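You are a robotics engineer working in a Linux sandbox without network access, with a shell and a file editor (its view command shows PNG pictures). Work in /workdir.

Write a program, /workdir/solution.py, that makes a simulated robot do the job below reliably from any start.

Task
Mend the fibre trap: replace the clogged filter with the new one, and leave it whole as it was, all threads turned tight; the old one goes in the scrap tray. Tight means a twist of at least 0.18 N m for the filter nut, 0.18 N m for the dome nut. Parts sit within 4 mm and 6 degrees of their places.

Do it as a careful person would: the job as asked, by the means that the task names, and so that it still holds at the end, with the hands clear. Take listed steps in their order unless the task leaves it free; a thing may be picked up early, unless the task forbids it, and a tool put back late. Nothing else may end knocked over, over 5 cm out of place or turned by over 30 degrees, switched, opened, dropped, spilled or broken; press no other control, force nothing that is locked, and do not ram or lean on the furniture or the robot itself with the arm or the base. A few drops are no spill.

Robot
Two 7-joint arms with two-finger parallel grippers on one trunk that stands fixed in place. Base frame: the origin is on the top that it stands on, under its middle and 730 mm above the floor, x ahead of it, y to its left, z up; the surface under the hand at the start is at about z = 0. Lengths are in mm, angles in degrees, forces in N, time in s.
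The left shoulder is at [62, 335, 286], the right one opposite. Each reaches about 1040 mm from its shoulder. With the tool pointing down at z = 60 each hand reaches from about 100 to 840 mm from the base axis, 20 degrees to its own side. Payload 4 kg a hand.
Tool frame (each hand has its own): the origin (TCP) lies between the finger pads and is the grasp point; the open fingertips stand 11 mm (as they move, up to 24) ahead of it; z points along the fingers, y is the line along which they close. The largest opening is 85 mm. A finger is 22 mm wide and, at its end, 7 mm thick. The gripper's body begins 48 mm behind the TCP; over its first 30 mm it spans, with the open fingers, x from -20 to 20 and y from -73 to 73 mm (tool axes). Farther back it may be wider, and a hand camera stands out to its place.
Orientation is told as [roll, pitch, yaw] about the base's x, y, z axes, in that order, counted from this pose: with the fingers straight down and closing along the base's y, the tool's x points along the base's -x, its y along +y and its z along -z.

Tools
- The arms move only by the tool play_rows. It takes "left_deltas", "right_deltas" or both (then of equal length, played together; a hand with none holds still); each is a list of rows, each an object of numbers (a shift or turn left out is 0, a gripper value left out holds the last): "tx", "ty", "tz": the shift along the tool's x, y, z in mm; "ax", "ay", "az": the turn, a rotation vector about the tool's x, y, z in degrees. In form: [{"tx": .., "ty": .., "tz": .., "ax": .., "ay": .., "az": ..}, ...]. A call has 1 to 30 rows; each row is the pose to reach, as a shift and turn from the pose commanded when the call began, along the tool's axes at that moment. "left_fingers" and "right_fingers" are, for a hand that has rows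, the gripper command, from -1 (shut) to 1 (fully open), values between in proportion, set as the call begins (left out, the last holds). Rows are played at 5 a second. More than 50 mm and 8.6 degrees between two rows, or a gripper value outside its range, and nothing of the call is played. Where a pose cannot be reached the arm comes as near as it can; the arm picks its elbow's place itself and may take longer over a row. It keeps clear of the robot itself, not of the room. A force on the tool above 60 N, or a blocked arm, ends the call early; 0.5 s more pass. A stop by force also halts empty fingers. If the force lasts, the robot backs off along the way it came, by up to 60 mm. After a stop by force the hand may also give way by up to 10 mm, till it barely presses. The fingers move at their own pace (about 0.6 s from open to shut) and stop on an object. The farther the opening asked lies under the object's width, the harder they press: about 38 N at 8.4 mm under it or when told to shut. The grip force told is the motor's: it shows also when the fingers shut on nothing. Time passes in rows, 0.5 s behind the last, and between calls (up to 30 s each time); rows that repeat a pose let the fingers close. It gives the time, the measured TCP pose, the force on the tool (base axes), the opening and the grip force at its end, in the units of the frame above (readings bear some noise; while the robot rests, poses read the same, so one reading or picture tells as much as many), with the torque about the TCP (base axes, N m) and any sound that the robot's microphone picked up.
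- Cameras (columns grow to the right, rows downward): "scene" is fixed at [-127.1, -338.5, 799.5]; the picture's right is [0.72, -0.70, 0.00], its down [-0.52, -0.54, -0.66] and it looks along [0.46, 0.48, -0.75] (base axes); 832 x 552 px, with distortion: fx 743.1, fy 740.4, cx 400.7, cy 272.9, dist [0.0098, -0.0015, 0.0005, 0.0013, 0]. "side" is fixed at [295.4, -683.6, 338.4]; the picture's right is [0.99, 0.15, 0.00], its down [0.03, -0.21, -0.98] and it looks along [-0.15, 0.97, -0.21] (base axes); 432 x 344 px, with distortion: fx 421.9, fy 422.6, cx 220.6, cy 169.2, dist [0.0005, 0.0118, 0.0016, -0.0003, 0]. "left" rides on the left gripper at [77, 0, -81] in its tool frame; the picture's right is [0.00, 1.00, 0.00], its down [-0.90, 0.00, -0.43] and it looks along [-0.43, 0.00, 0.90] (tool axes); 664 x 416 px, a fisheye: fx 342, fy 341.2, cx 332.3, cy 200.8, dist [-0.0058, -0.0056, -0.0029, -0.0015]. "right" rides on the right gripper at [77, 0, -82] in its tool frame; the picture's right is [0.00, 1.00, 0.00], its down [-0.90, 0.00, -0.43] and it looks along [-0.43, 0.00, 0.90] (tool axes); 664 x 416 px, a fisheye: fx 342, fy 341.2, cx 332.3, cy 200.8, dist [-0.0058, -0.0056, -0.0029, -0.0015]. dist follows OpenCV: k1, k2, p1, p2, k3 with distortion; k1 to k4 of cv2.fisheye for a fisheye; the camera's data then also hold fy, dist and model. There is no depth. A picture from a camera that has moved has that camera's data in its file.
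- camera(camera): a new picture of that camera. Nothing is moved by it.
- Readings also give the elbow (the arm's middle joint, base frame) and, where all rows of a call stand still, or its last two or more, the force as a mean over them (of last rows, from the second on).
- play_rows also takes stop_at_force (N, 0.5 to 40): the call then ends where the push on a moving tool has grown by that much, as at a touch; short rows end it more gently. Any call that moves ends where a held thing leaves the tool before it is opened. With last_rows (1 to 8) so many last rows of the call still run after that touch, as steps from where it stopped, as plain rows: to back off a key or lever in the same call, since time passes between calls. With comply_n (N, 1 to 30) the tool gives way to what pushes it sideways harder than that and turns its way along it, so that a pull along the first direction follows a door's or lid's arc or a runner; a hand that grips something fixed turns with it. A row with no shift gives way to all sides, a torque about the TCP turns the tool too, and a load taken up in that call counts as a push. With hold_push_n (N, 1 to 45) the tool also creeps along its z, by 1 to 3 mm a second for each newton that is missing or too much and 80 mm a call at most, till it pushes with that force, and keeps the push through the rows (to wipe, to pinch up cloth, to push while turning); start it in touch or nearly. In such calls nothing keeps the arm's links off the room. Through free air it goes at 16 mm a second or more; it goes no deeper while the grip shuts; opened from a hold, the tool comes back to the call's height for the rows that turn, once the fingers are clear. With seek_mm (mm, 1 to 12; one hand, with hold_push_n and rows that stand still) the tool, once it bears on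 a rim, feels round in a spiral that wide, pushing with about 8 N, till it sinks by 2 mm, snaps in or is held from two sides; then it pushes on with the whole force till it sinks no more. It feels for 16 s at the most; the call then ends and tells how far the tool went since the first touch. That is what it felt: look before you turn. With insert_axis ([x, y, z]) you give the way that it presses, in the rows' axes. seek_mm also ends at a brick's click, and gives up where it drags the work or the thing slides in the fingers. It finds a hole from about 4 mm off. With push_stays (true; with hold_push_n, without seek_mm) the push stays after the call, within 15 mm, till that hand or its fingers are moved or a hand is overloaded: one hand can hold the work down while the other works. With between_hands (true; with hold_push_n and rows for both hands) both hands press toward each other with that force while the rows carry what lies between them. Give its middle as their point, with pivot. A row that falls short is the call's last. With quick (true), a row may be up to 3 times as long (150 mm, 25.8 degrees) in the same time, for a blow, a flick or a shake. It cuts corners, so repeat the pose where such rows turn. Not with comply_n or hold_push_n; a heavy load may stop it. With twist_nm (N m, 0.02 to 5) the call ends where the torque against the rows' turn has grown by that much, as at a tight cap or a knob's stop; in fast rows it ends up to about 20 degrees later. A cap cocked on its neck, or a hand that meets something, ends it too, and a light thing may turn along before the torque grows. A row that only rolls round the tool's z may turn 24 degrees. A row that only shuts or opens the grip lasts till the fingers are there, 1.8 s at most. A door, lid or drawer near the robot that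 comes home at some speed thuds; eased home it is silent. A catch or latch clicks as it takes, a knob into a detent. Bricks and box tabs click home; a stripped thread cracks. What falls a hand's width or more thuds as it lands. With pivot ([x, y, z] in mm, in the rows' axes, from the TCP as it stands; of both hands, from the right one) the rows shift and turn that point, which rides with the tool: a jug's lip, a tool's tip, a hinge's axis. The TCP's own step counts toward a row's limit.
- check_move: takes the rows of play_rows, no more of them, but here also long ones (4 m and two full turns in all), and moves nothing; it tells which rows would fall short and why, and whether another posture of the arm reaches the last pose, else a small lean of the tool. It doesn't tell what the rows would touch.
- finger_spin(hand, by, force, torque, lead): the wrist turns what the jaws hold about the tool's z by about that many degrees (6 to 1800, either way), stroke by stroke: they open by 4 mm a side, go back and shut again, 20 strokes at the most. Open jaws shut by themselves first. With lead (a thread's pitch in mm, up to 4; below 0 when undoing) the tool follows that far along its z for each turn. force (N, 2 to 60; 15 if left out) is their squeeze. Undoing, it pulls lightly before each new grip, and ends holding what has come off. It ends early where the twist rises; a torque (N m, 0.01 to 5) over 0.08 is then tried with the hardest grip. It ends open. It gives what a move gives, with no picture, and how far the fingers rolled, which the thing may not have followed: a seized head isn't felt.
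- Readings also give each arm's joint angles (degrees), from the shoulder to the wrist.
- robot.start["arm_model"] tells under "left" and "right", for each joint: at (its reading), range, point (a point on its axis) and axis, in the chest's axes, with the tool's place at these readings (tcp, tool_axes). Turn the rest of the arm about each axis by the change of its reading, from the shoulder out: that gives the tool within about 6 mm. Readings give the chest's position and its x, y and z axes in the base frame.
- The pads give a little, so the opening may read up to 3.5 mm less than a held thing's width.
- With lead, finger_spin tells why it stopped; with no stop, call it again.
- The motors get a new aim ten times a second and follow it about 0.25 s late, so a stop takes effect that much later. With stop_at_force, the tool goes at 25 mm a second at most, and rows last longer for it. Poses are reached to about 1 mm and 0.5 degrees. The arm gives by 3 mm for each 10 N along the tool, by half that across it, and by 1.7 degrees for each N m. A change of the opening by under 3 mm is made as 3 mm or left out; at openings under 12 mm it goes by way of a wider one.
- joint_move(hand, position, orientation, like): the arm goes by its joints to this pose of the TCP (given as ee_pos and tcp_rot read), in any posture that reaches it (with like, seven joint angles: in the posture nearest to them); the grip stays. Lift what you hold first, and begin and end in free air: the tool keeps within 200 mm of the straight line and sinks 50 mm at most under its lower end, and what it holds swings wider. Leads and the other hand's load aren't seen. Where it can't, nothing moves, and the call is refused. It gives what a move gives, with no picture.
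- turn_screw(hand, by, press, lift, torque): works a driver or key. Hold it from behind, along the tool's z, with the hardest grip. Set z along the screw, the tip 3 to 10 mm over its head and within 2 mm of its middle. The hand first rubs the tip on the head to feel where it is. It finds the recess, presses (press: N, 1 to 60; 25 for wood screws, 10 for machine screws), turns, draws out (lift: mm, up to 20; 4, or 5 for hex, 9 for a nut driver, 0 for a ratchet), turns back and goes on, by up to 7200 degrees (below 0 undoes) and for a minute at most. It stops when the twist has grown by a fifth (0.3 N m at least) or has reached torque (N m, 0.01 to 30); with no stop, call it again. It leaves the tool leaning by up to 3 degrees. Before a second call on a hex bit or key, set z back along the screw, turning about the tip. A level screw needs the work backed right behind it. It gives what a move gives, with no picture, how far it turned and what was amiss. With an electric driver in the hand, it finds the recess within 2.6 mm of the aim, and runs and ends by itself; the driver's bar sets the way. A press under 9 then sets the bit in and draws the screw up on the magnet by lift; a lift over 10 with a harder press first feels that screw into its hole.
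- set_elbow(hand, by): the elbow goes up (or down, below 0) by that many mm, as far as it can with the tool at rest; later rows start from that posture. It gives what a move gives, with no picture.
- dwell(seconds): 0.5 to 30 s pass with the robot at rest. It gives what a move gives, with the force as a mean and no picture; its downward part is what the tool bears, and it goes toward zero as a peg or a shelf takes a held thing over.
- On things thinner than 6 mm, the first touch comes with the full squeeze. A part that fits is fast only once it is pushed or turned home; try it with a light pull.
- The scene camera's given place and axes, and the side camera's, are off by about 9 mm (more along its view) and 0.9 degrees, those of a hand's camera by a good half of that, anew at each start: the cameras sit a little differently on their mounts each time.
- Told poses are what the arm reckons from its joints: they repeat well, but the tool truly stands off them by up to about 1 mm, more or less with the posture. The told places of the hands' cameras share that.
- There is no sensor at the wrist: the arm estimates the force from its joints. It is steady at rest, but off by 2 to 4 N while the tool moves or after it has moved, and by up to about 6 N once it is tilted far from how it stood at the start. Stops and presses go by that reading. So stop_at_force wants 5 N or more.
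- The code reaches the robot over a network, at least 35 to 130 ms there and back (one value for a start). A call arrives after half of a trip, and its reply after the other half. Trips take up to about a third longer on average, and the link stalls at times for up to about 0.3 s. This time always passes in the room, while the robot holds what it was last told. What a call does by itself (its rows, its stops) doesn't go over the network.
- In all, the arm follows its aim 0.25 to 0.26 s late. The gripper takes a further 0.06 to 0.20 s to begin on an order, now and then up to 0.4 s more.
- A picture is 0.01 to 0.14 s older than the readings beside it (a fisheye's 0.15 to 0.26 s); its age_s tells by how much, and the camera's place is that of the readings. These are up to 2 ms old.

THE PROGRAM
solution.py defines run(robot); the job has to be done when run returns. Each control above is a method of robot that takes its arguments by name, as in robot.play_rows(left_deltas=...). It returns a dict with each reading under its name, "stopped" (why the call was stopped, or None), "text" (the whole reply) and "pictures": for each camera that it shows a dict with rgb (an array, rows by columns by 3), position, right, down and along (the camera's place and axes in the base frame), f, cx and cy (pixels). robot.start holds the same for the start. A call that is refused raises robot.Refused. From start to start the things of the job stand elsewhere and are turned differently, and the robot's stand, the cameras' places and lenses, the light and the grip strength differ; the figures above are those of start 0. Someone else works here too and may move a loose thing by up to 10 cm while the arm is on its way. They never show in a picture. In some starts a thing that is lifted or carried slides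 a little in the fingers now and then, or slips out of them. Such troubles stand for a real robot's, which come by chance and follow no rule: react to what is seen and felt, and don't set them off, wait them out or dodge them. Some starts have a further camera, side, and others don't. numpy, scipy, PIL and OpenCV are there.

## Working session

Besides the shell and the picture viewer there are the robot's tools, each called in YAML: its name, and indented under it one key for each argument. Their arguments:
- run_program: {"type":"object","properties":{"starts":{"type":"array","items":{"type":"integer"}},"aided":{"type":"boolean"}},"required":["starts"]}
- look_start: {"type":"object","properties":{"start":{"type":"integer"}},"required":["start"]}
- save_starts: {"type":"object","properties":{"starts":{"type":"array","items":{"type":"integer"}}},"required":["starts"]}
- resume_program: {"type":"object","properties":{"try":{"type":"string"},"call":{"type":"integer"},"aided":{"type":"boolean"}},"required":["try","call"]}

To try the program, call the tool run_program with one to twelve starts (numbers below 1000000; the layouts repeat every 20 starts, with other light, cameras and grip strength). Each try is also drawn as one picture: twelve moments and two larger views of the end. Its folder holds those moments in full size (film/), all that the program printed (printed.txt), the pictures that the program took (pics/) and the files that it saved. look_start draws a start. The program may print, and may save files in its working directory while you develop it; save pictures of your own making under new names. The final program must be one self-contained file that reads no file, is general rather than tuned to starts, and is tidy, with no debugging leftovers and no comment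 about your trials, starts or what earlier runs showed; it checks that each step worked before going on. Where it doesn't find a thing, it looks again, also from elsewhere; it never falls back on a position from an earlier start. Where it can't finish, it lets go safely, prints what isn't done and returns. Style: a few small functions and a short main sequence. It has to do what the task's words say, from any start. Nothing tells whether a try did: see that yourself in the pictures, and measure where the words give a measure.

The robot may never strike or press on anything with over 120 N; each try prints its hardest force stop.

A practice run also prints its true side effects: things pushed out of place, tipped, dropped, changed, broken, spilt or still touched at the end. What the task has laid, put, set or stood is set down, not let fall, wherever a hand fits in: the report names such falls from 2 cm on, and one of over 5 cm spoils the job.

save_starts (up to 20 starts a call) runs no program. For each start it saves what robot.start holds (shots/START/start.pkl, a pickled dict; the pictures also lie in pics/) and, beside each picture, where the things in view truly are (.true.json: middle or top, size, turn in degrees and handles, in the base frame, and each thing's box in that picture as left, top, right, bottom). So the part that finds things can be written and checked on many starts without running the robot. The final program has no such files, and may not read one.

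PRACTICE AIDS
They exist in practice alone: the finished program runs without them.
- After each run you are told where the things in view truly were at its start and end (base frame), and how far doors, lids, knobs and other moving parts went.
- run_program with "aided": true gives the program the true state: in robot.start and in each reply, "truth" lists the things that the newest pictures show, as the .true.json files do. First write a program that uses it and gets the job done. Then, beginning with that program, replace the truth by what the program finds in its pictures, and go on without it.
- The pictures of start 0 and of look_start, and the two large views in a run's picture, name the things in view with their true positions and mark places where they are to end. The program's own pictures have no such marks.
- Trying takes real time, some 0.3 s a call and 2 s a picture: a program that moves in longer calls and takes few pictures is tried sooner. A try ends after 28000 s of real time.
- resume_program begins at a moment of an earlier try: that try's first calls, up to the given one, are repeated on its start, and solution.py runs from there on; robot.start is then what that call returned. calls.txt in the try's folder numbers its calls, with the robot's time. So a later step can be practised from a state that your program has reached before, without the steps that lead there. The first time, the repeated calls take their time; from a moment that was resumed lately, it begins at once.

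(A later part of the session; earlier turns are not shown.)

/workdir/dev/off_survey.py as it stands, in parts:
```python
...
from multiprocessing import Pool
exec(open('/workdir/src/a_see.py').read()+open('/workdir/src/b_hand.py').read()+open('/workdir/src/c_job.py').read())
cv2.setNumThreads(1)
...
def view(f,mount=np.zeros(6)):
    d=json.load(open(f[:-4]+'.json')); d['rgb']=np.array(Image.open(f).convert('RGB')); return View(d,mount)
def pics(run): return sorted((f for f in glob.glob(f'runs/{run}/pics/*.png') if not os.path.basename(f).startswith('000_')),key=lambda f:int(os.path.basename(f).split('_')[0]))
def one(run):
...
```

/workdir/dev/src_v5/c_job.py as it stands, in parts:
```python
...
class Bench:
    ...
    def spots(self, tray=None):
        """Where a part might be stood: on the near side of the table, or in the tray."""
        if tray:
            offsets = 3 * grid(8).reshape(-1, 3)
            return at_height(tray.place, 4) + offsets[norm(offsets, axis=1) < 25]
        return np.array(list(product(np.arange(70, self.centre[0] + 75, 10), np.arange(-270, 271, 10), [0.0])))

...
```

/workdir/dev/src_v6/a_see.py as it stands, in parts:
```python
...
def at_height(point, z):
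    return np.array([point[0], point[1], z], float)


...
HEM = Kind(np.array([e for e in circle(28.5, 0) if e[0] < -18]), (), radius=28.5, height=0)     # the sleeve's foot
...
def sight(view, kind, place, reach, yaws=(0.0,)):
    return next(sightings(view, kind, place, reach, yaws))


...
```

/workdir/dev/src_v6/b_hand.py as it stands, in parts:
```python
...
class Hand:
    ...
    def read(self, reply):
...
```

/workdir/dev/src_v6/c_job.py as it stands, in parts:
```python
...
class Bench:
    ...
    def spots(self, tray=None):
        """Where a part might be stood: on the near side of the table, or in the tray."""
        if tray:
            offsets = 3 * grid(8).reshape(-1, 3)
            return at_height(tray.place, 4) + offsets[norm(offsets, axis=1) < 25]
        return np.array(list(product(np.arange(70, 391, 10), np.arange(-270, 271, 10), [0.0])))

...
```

View /workdir/dev/m.png

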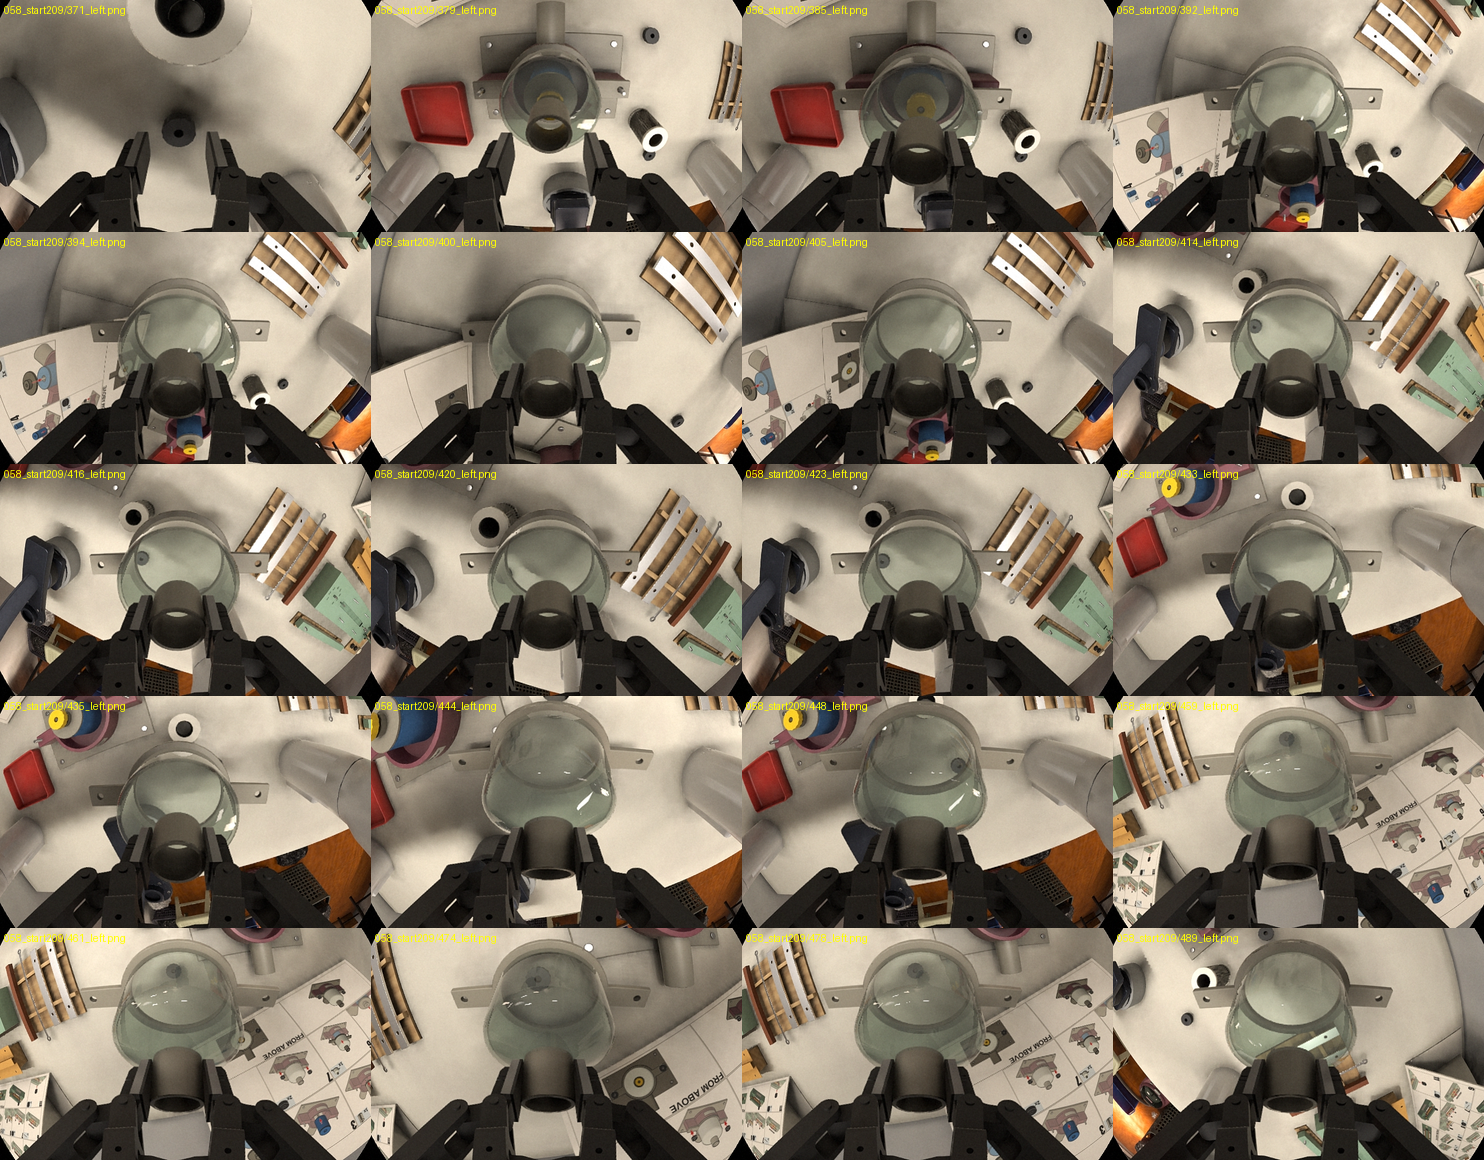

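View /workdir/dev/m1.png

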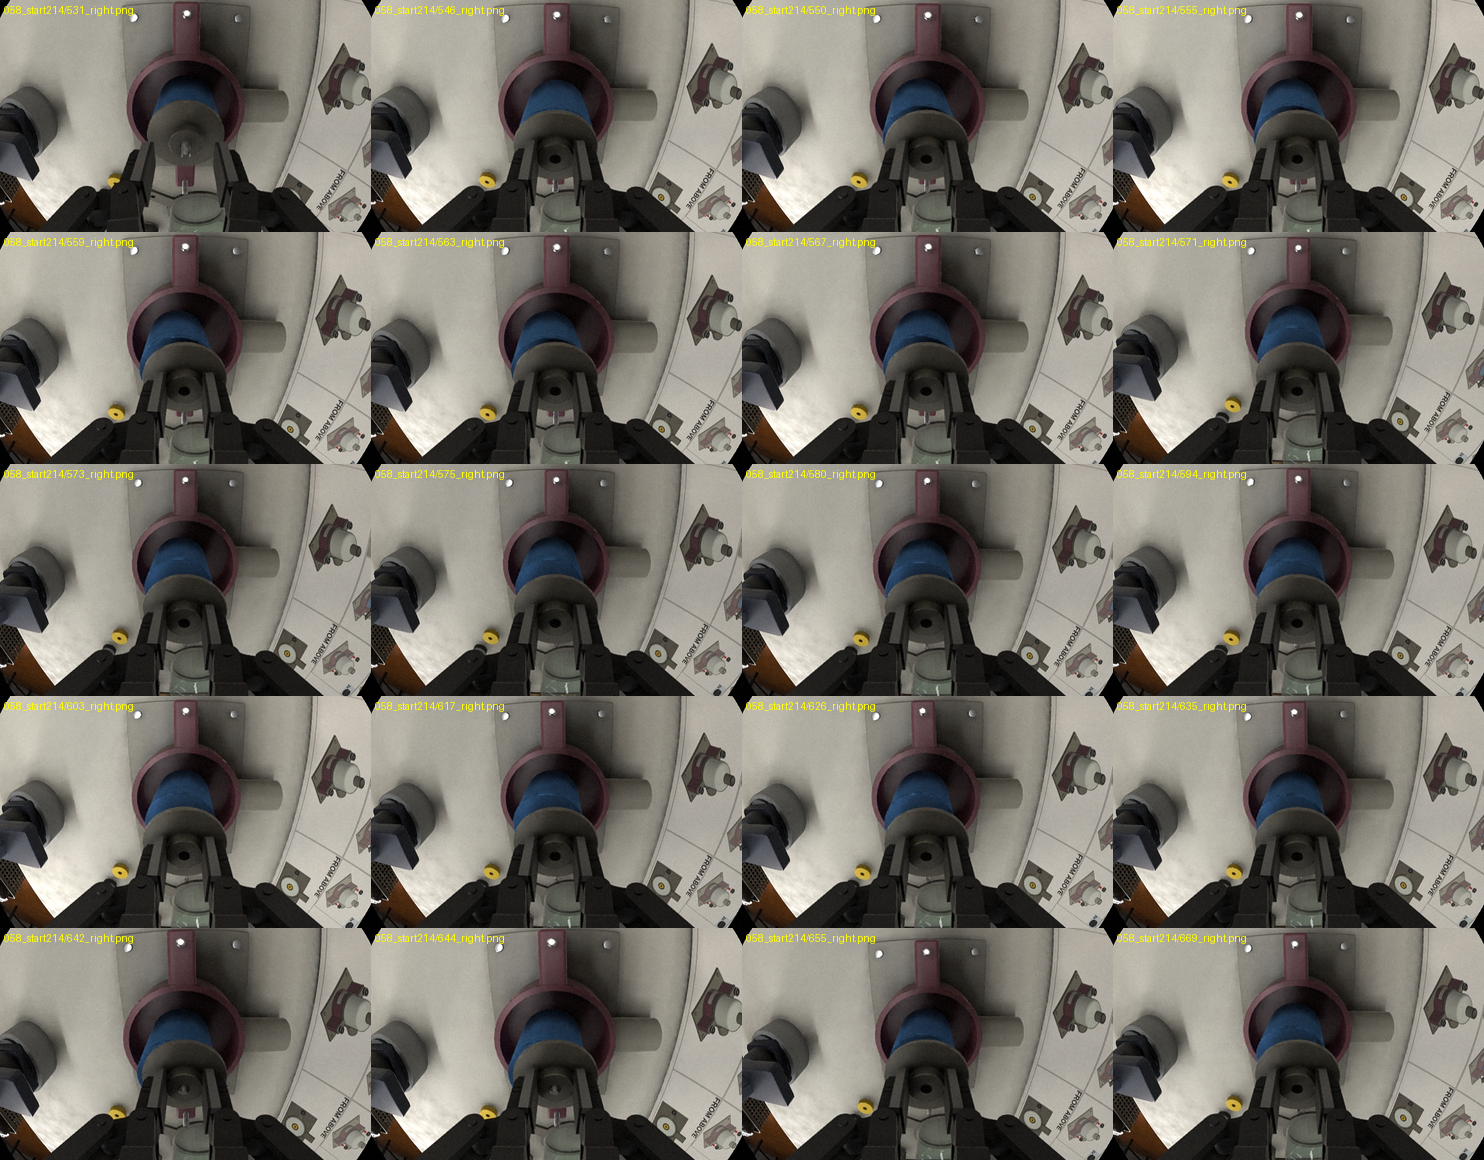

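```bash
cd /workdir && python3 - <<'E'
def sub(path,old,new):
    s=open(path).read(); assert s.count(old)==1,(old,s.count(old)); open(path,'w').write(s.replace(old,new))
sub('src/c_job.py',"np.arange(70, 391, 10)","np.arange(70, self.centre[0] + 75, 10)")
E
python3 dev/plan.py > /tmp/a.txt &
cat > dev/t214.py <<'E'
exec(open('dev/off_survey.py').read().split("if __name__")[0])
import itertools
run='058_start214'; _,st=one(run); pickle.dump(st,open('dev/st214.pkl','wb'))
cams=[int(l.split()[0]) for l in open(f'runs/{run}/calls.txt') if 'camera' in l]; P=pics(run)
seat=at_height(st['marks'][1][2],16)
for c,f in zip(cams,P):
    if 531<=int(os.path.basename(f).split('_')[0])<=645:
        v=view(f,st['mounts'][1]); s=sight(v,HEM,seat,4,[-90]); t=sight(v,HEM,seat,12,[-90])
        print(c,os.path.basename(f),'eye z %.0f'%v.eye[2],'r4',(s.place-seat).round(1),'%.2f'%s.quality,'r12',(t.place-seat).round(1),'%.2f'%t.quality)
E
python3 dev/t214.py; wait; cat /tmp/a.txt; grep -h "see HEM" runs/0[45]*/log.txt | awk '{print $0}' | sed 's/.*yaw/yaw/' | sort -k4,4n | awk 'NR%12==0' | head -40
```

```text
478 531_right.png eye z 208 r4 [ 0.2 -0.   0. ] 0.76 r12 [ -0.6 -10.3   0. ] 0.69
493 546_right.png eye z 212 r4 [ 0.3 -5.6  0. ] 0.72 r12 [ 0.2 -5.7  0. ] 0.86
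497 550_right.png eye z 213 r4 [-2.7 -3.   0. ] 0.44 r12 [-8.7 -4.2  0. ] 0.88
501 555_right.png eye z 213 r4 [-2.1 -3.2  0. ] 0.50 r12 [-8.4 -4.1  0. ] 0.91
505 559_right.png eye z 212 r4 [-3.1 -1.   0. ] 0.45 r12 [-8.  -3.8  0. ] 0.83
509 563_right.png eye z 212 r4 [-0.4 -3.7 -0. ] 0.46 r12 [-7.7 -4.2  0. ] 0.86
513 567_right.png eye z 213 r4 [-1.2 -2.  -0. ] 0.43 r12 [-5.1 -3.3  0. ] 0.86
517 571_right.png eye z 230 r4 [-5.8 -2.8  0. ] 0.69 r12 [-5.9 -2.8  0. ] 0.91
519 573_right.png eye z 230 r4 [-5.8 -2.8  0. ] 0.69 r12 [-5.9 -2.8  0. ] 0.91
521 575_right.png eye z 230 r4 [-5.7 -2.8  0. ] 0.74 r12 [-5.5 -2.8  0. ] 0.89
526 580_right.png eye z 226 r4 [-5.6 -3.2  0. ] 0.69 r12 [-5.6 -3.3  0. ] 0.87
540 594_right.png eye z 226 r4 [-3.1 -3.   0. ] 0.90 r12 [-3. -3.  0.] 0.90
548 603_right.png eye z 226 r4 [-3.3 -3.3  0. ] 0.89 r12 [-3.3 -3.3  0. ] 0.89
562 617_right.png eye z 226 r4 [-3.7 -3.   0. ] 0.88 r12 [-3.5 -3.   0. ] 0.89
570 626_right.png eye z 226 r4 [-4.5 -3.9  0. ] 0.73 r12 [-4.4 -3.9  0. ] 0.86
579 635_right.png eye z 226 r4 [-4.  -3.9  0. ] 0.73 r12 [-3.9 -3.9  0. ] 0.87
586 642_right.png eye z 201 r4 [-3.9 -4.   0. ] 0.74 r12 [-4.3 -4.1  0. ] 0.82
588 644_right.png eye z 201 r4 [-3.8 -3.8  0. ] 0.69 r12 [-3.7 -3.9  0. ] 0.83
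140 | r(160, 200) c0.7 g352 | l( 70,-170) c0.5 g189 | l(180,-180) c0.4 g 38 | r(300, 210) c1.0 g113 | r( 90, 150) c0.4 g 44 | r(230, 230) c0.3 g 30
141 | r(270, 160) c0.4 g335 | l(160,-200) c0.9 g 27 | r(150, 180) c0.3 g 52 | r(240, 270) c1.0 g 16 | l(290,-230) c0.7 g 20 | l(100,-150) c0.3 g 36
142 | r(140, 190) c1.6 g261 | l( 70,-170) c0.6 g 40 | l(310,-170) c0.2 g132 | l(130,-150) c1.9 g 13 | l(190,-180) c0.7 g 24 | r( 80, 150) c0.5 g 30
143 | r(180, 220) c0.6 g380 | l(250,-250) c0.3 g 98 | r(100, 140) c0.5 g 44 | l(120,-120) c0.6 g 37 | l(360, 270) c0.0 g144 | r(250, 270) c0.2 g 44
144 | r(170, 180) c0.9 g331 | l(310, 130) c1.8 g122 | l(240,-240) c0.4 g 28 | r( 70, 170) c0.6 g 73 | l(100,-120) c2.2 g  8 | r(120, 130) c0.5 g 21
145 | r(300,-160) c0.3 g 71 | l(250,-200) c0.8 g 38 | l(100,-170) c0.7 g 24 | r(160, 200) c0.7 g299 | r( 90, 150) c0.4 g 43 | r(240, 230) c0.2 g 42
146 | r(310, 110) c0.6 g328 | l(120,-170) c1.7 g 23 | r(150, 140) c0.2 g 44 | r(200, 230) c1.1 g 32 | l(210,-270) c0.6 g 92 | l(300,-250) c0.2 g 34
147 | r(100, 140) c0.3 g401 | l(180,-200) c0.6 g 54 | r(210, 190) c0.3 g 45 | r(250, 270) c1.5 g 19 | l(280,-210) c0.6 g 37 | l(100,-150) c0.3 g 52
148 | r(360,-270) c0.2 g252 | l(240,-250) c0.3 g 95 | r(150, 130) c0.1 g238 | l(180,-220) c0.7 g 40 | l(130,-130) c0.4 g 59 | r(350, 110) c0.4 g116
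149 | r(120, 120) c2.1 g211 | l(210,-180) c0.5 g 38 | l(310,-170) c0.4 g 31 | l(160,-200) c1.7 g 26 | l( 80,-160) c0.5 g 41 | r( 70, 160) c0.8 g 22
150 | r( 70, 150) c0.5 g402 | l(200,-260) c1.3 g 28 | r(190, 160) c0.1 g 38 | r(300, 180) c0.8 g 40 | l( 80,-160) c0.6 g114 | r(250, 260) c0.2 g 32
151 | r(180, -40) c0.5 g200 | l(260,-170) c0.1 g 63 | r(150, 120) c0.1 g 53 | l(110,-160) c0.1 g111 | r(230, 230) c0.2 g 51 | l(190,-120) c0.1 g 39
152 | r(350,-240) c0.3 g 38 | l(300,-230) c0.5 g 24 | l(110,-140) c0.4 g141 | r(150,  90) c0.8 g121 | r( 90, 150) c0.5 g 41 | l(220,-220) c0.2 g 39
153 | r(310,-210) c0.3 g313 | l(250,-160) c0.7 g 52 | l(140,-170) c0.3 g 41 | r(160, 200) c1.8 g117 | l(310,-140) c1.3 g 21 | r(100, 160) c0.7 g 29
154 | r(290, 190) c1.4 g434 | l(100,-150) c0.2 g 92 | l(260,-190) c0.3 g 43 | l( 70,-170) c1.5 g  9 | r(200, 220) c0.6 g 52 | r(100, 150) c0.3 g 64
155 | r(210, 210) c0.4 g384 | l(200,-140) c0.6 g 35 | l(310,-180) c0.4 g 48 | r(300, 190) c0.8 g 65 | l(100,-150) c0.3 g 53 | r(100, 150) c0.3 g 83
156 | r(390, 170) c0.1 g354 | l(170, -50) c0.4 g219 | r(160, 130) c0.1 g 64 | r(260, 180) c0.5 g 41 | l(230,-210) c0.1 g 79 | l(150,-140) c0.1 g 48
157 | r(190, 210) c0.4 g320 | l( 80,-150) c0.6 g 42 | r(110, 140) c0.4 g 37 | r(360, 190) c0.8 g144 | l(240,-180) c0.3 g 39 | l(340,-160) c0.2 g 44
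158 | r(360, 220) c0.6 g425 | l(260,-150) c0.4 g 43 | l(140,-140) c0.2 g 37 | l(300,-200) c0.7 g 37 | l(360,-150) c0.4 g 35 | r(120, 140) c0.1 g146
159 | r(300,-130) c0.2 g 52 | l(370, 270) c0.2 g320 | l(180,-110) c0.0 g 52 | r(170,  50) c0.6 g 40 | r(220, 240) c0.2 g110 | r(140, 140) c0.1 g 52
yaw 89.6 q 0.62 d [1.02 5.89 0.  ] 
yaw -89.8 q 0.68 d [-2.7  -5.99  0.  ] 
yaw 90.2 q 0.73 d [1.9  4.36 0.  ] 
yaw -90.2 q 0.79 d [-2.27 -4.88  0.  ] 
yaw -89.8 q 0.82 d [-0.3   0.37 -0.  ] 
yaw -90.3 q 0.84 d [0.36 0.08 0.  ] 
yaw -90.0 q 0.86 d [ 1.15 -0.37 -0.  ] 
yaw -90.1 q 0.87 d [-0.89  0.89 -0.  ] 
yaw 90.0 q 0.89 d [0.11 0.25 0.  ] 
yaw 89.7 q 0.92 d [ 0.19  0.36 -0.  ] 
```

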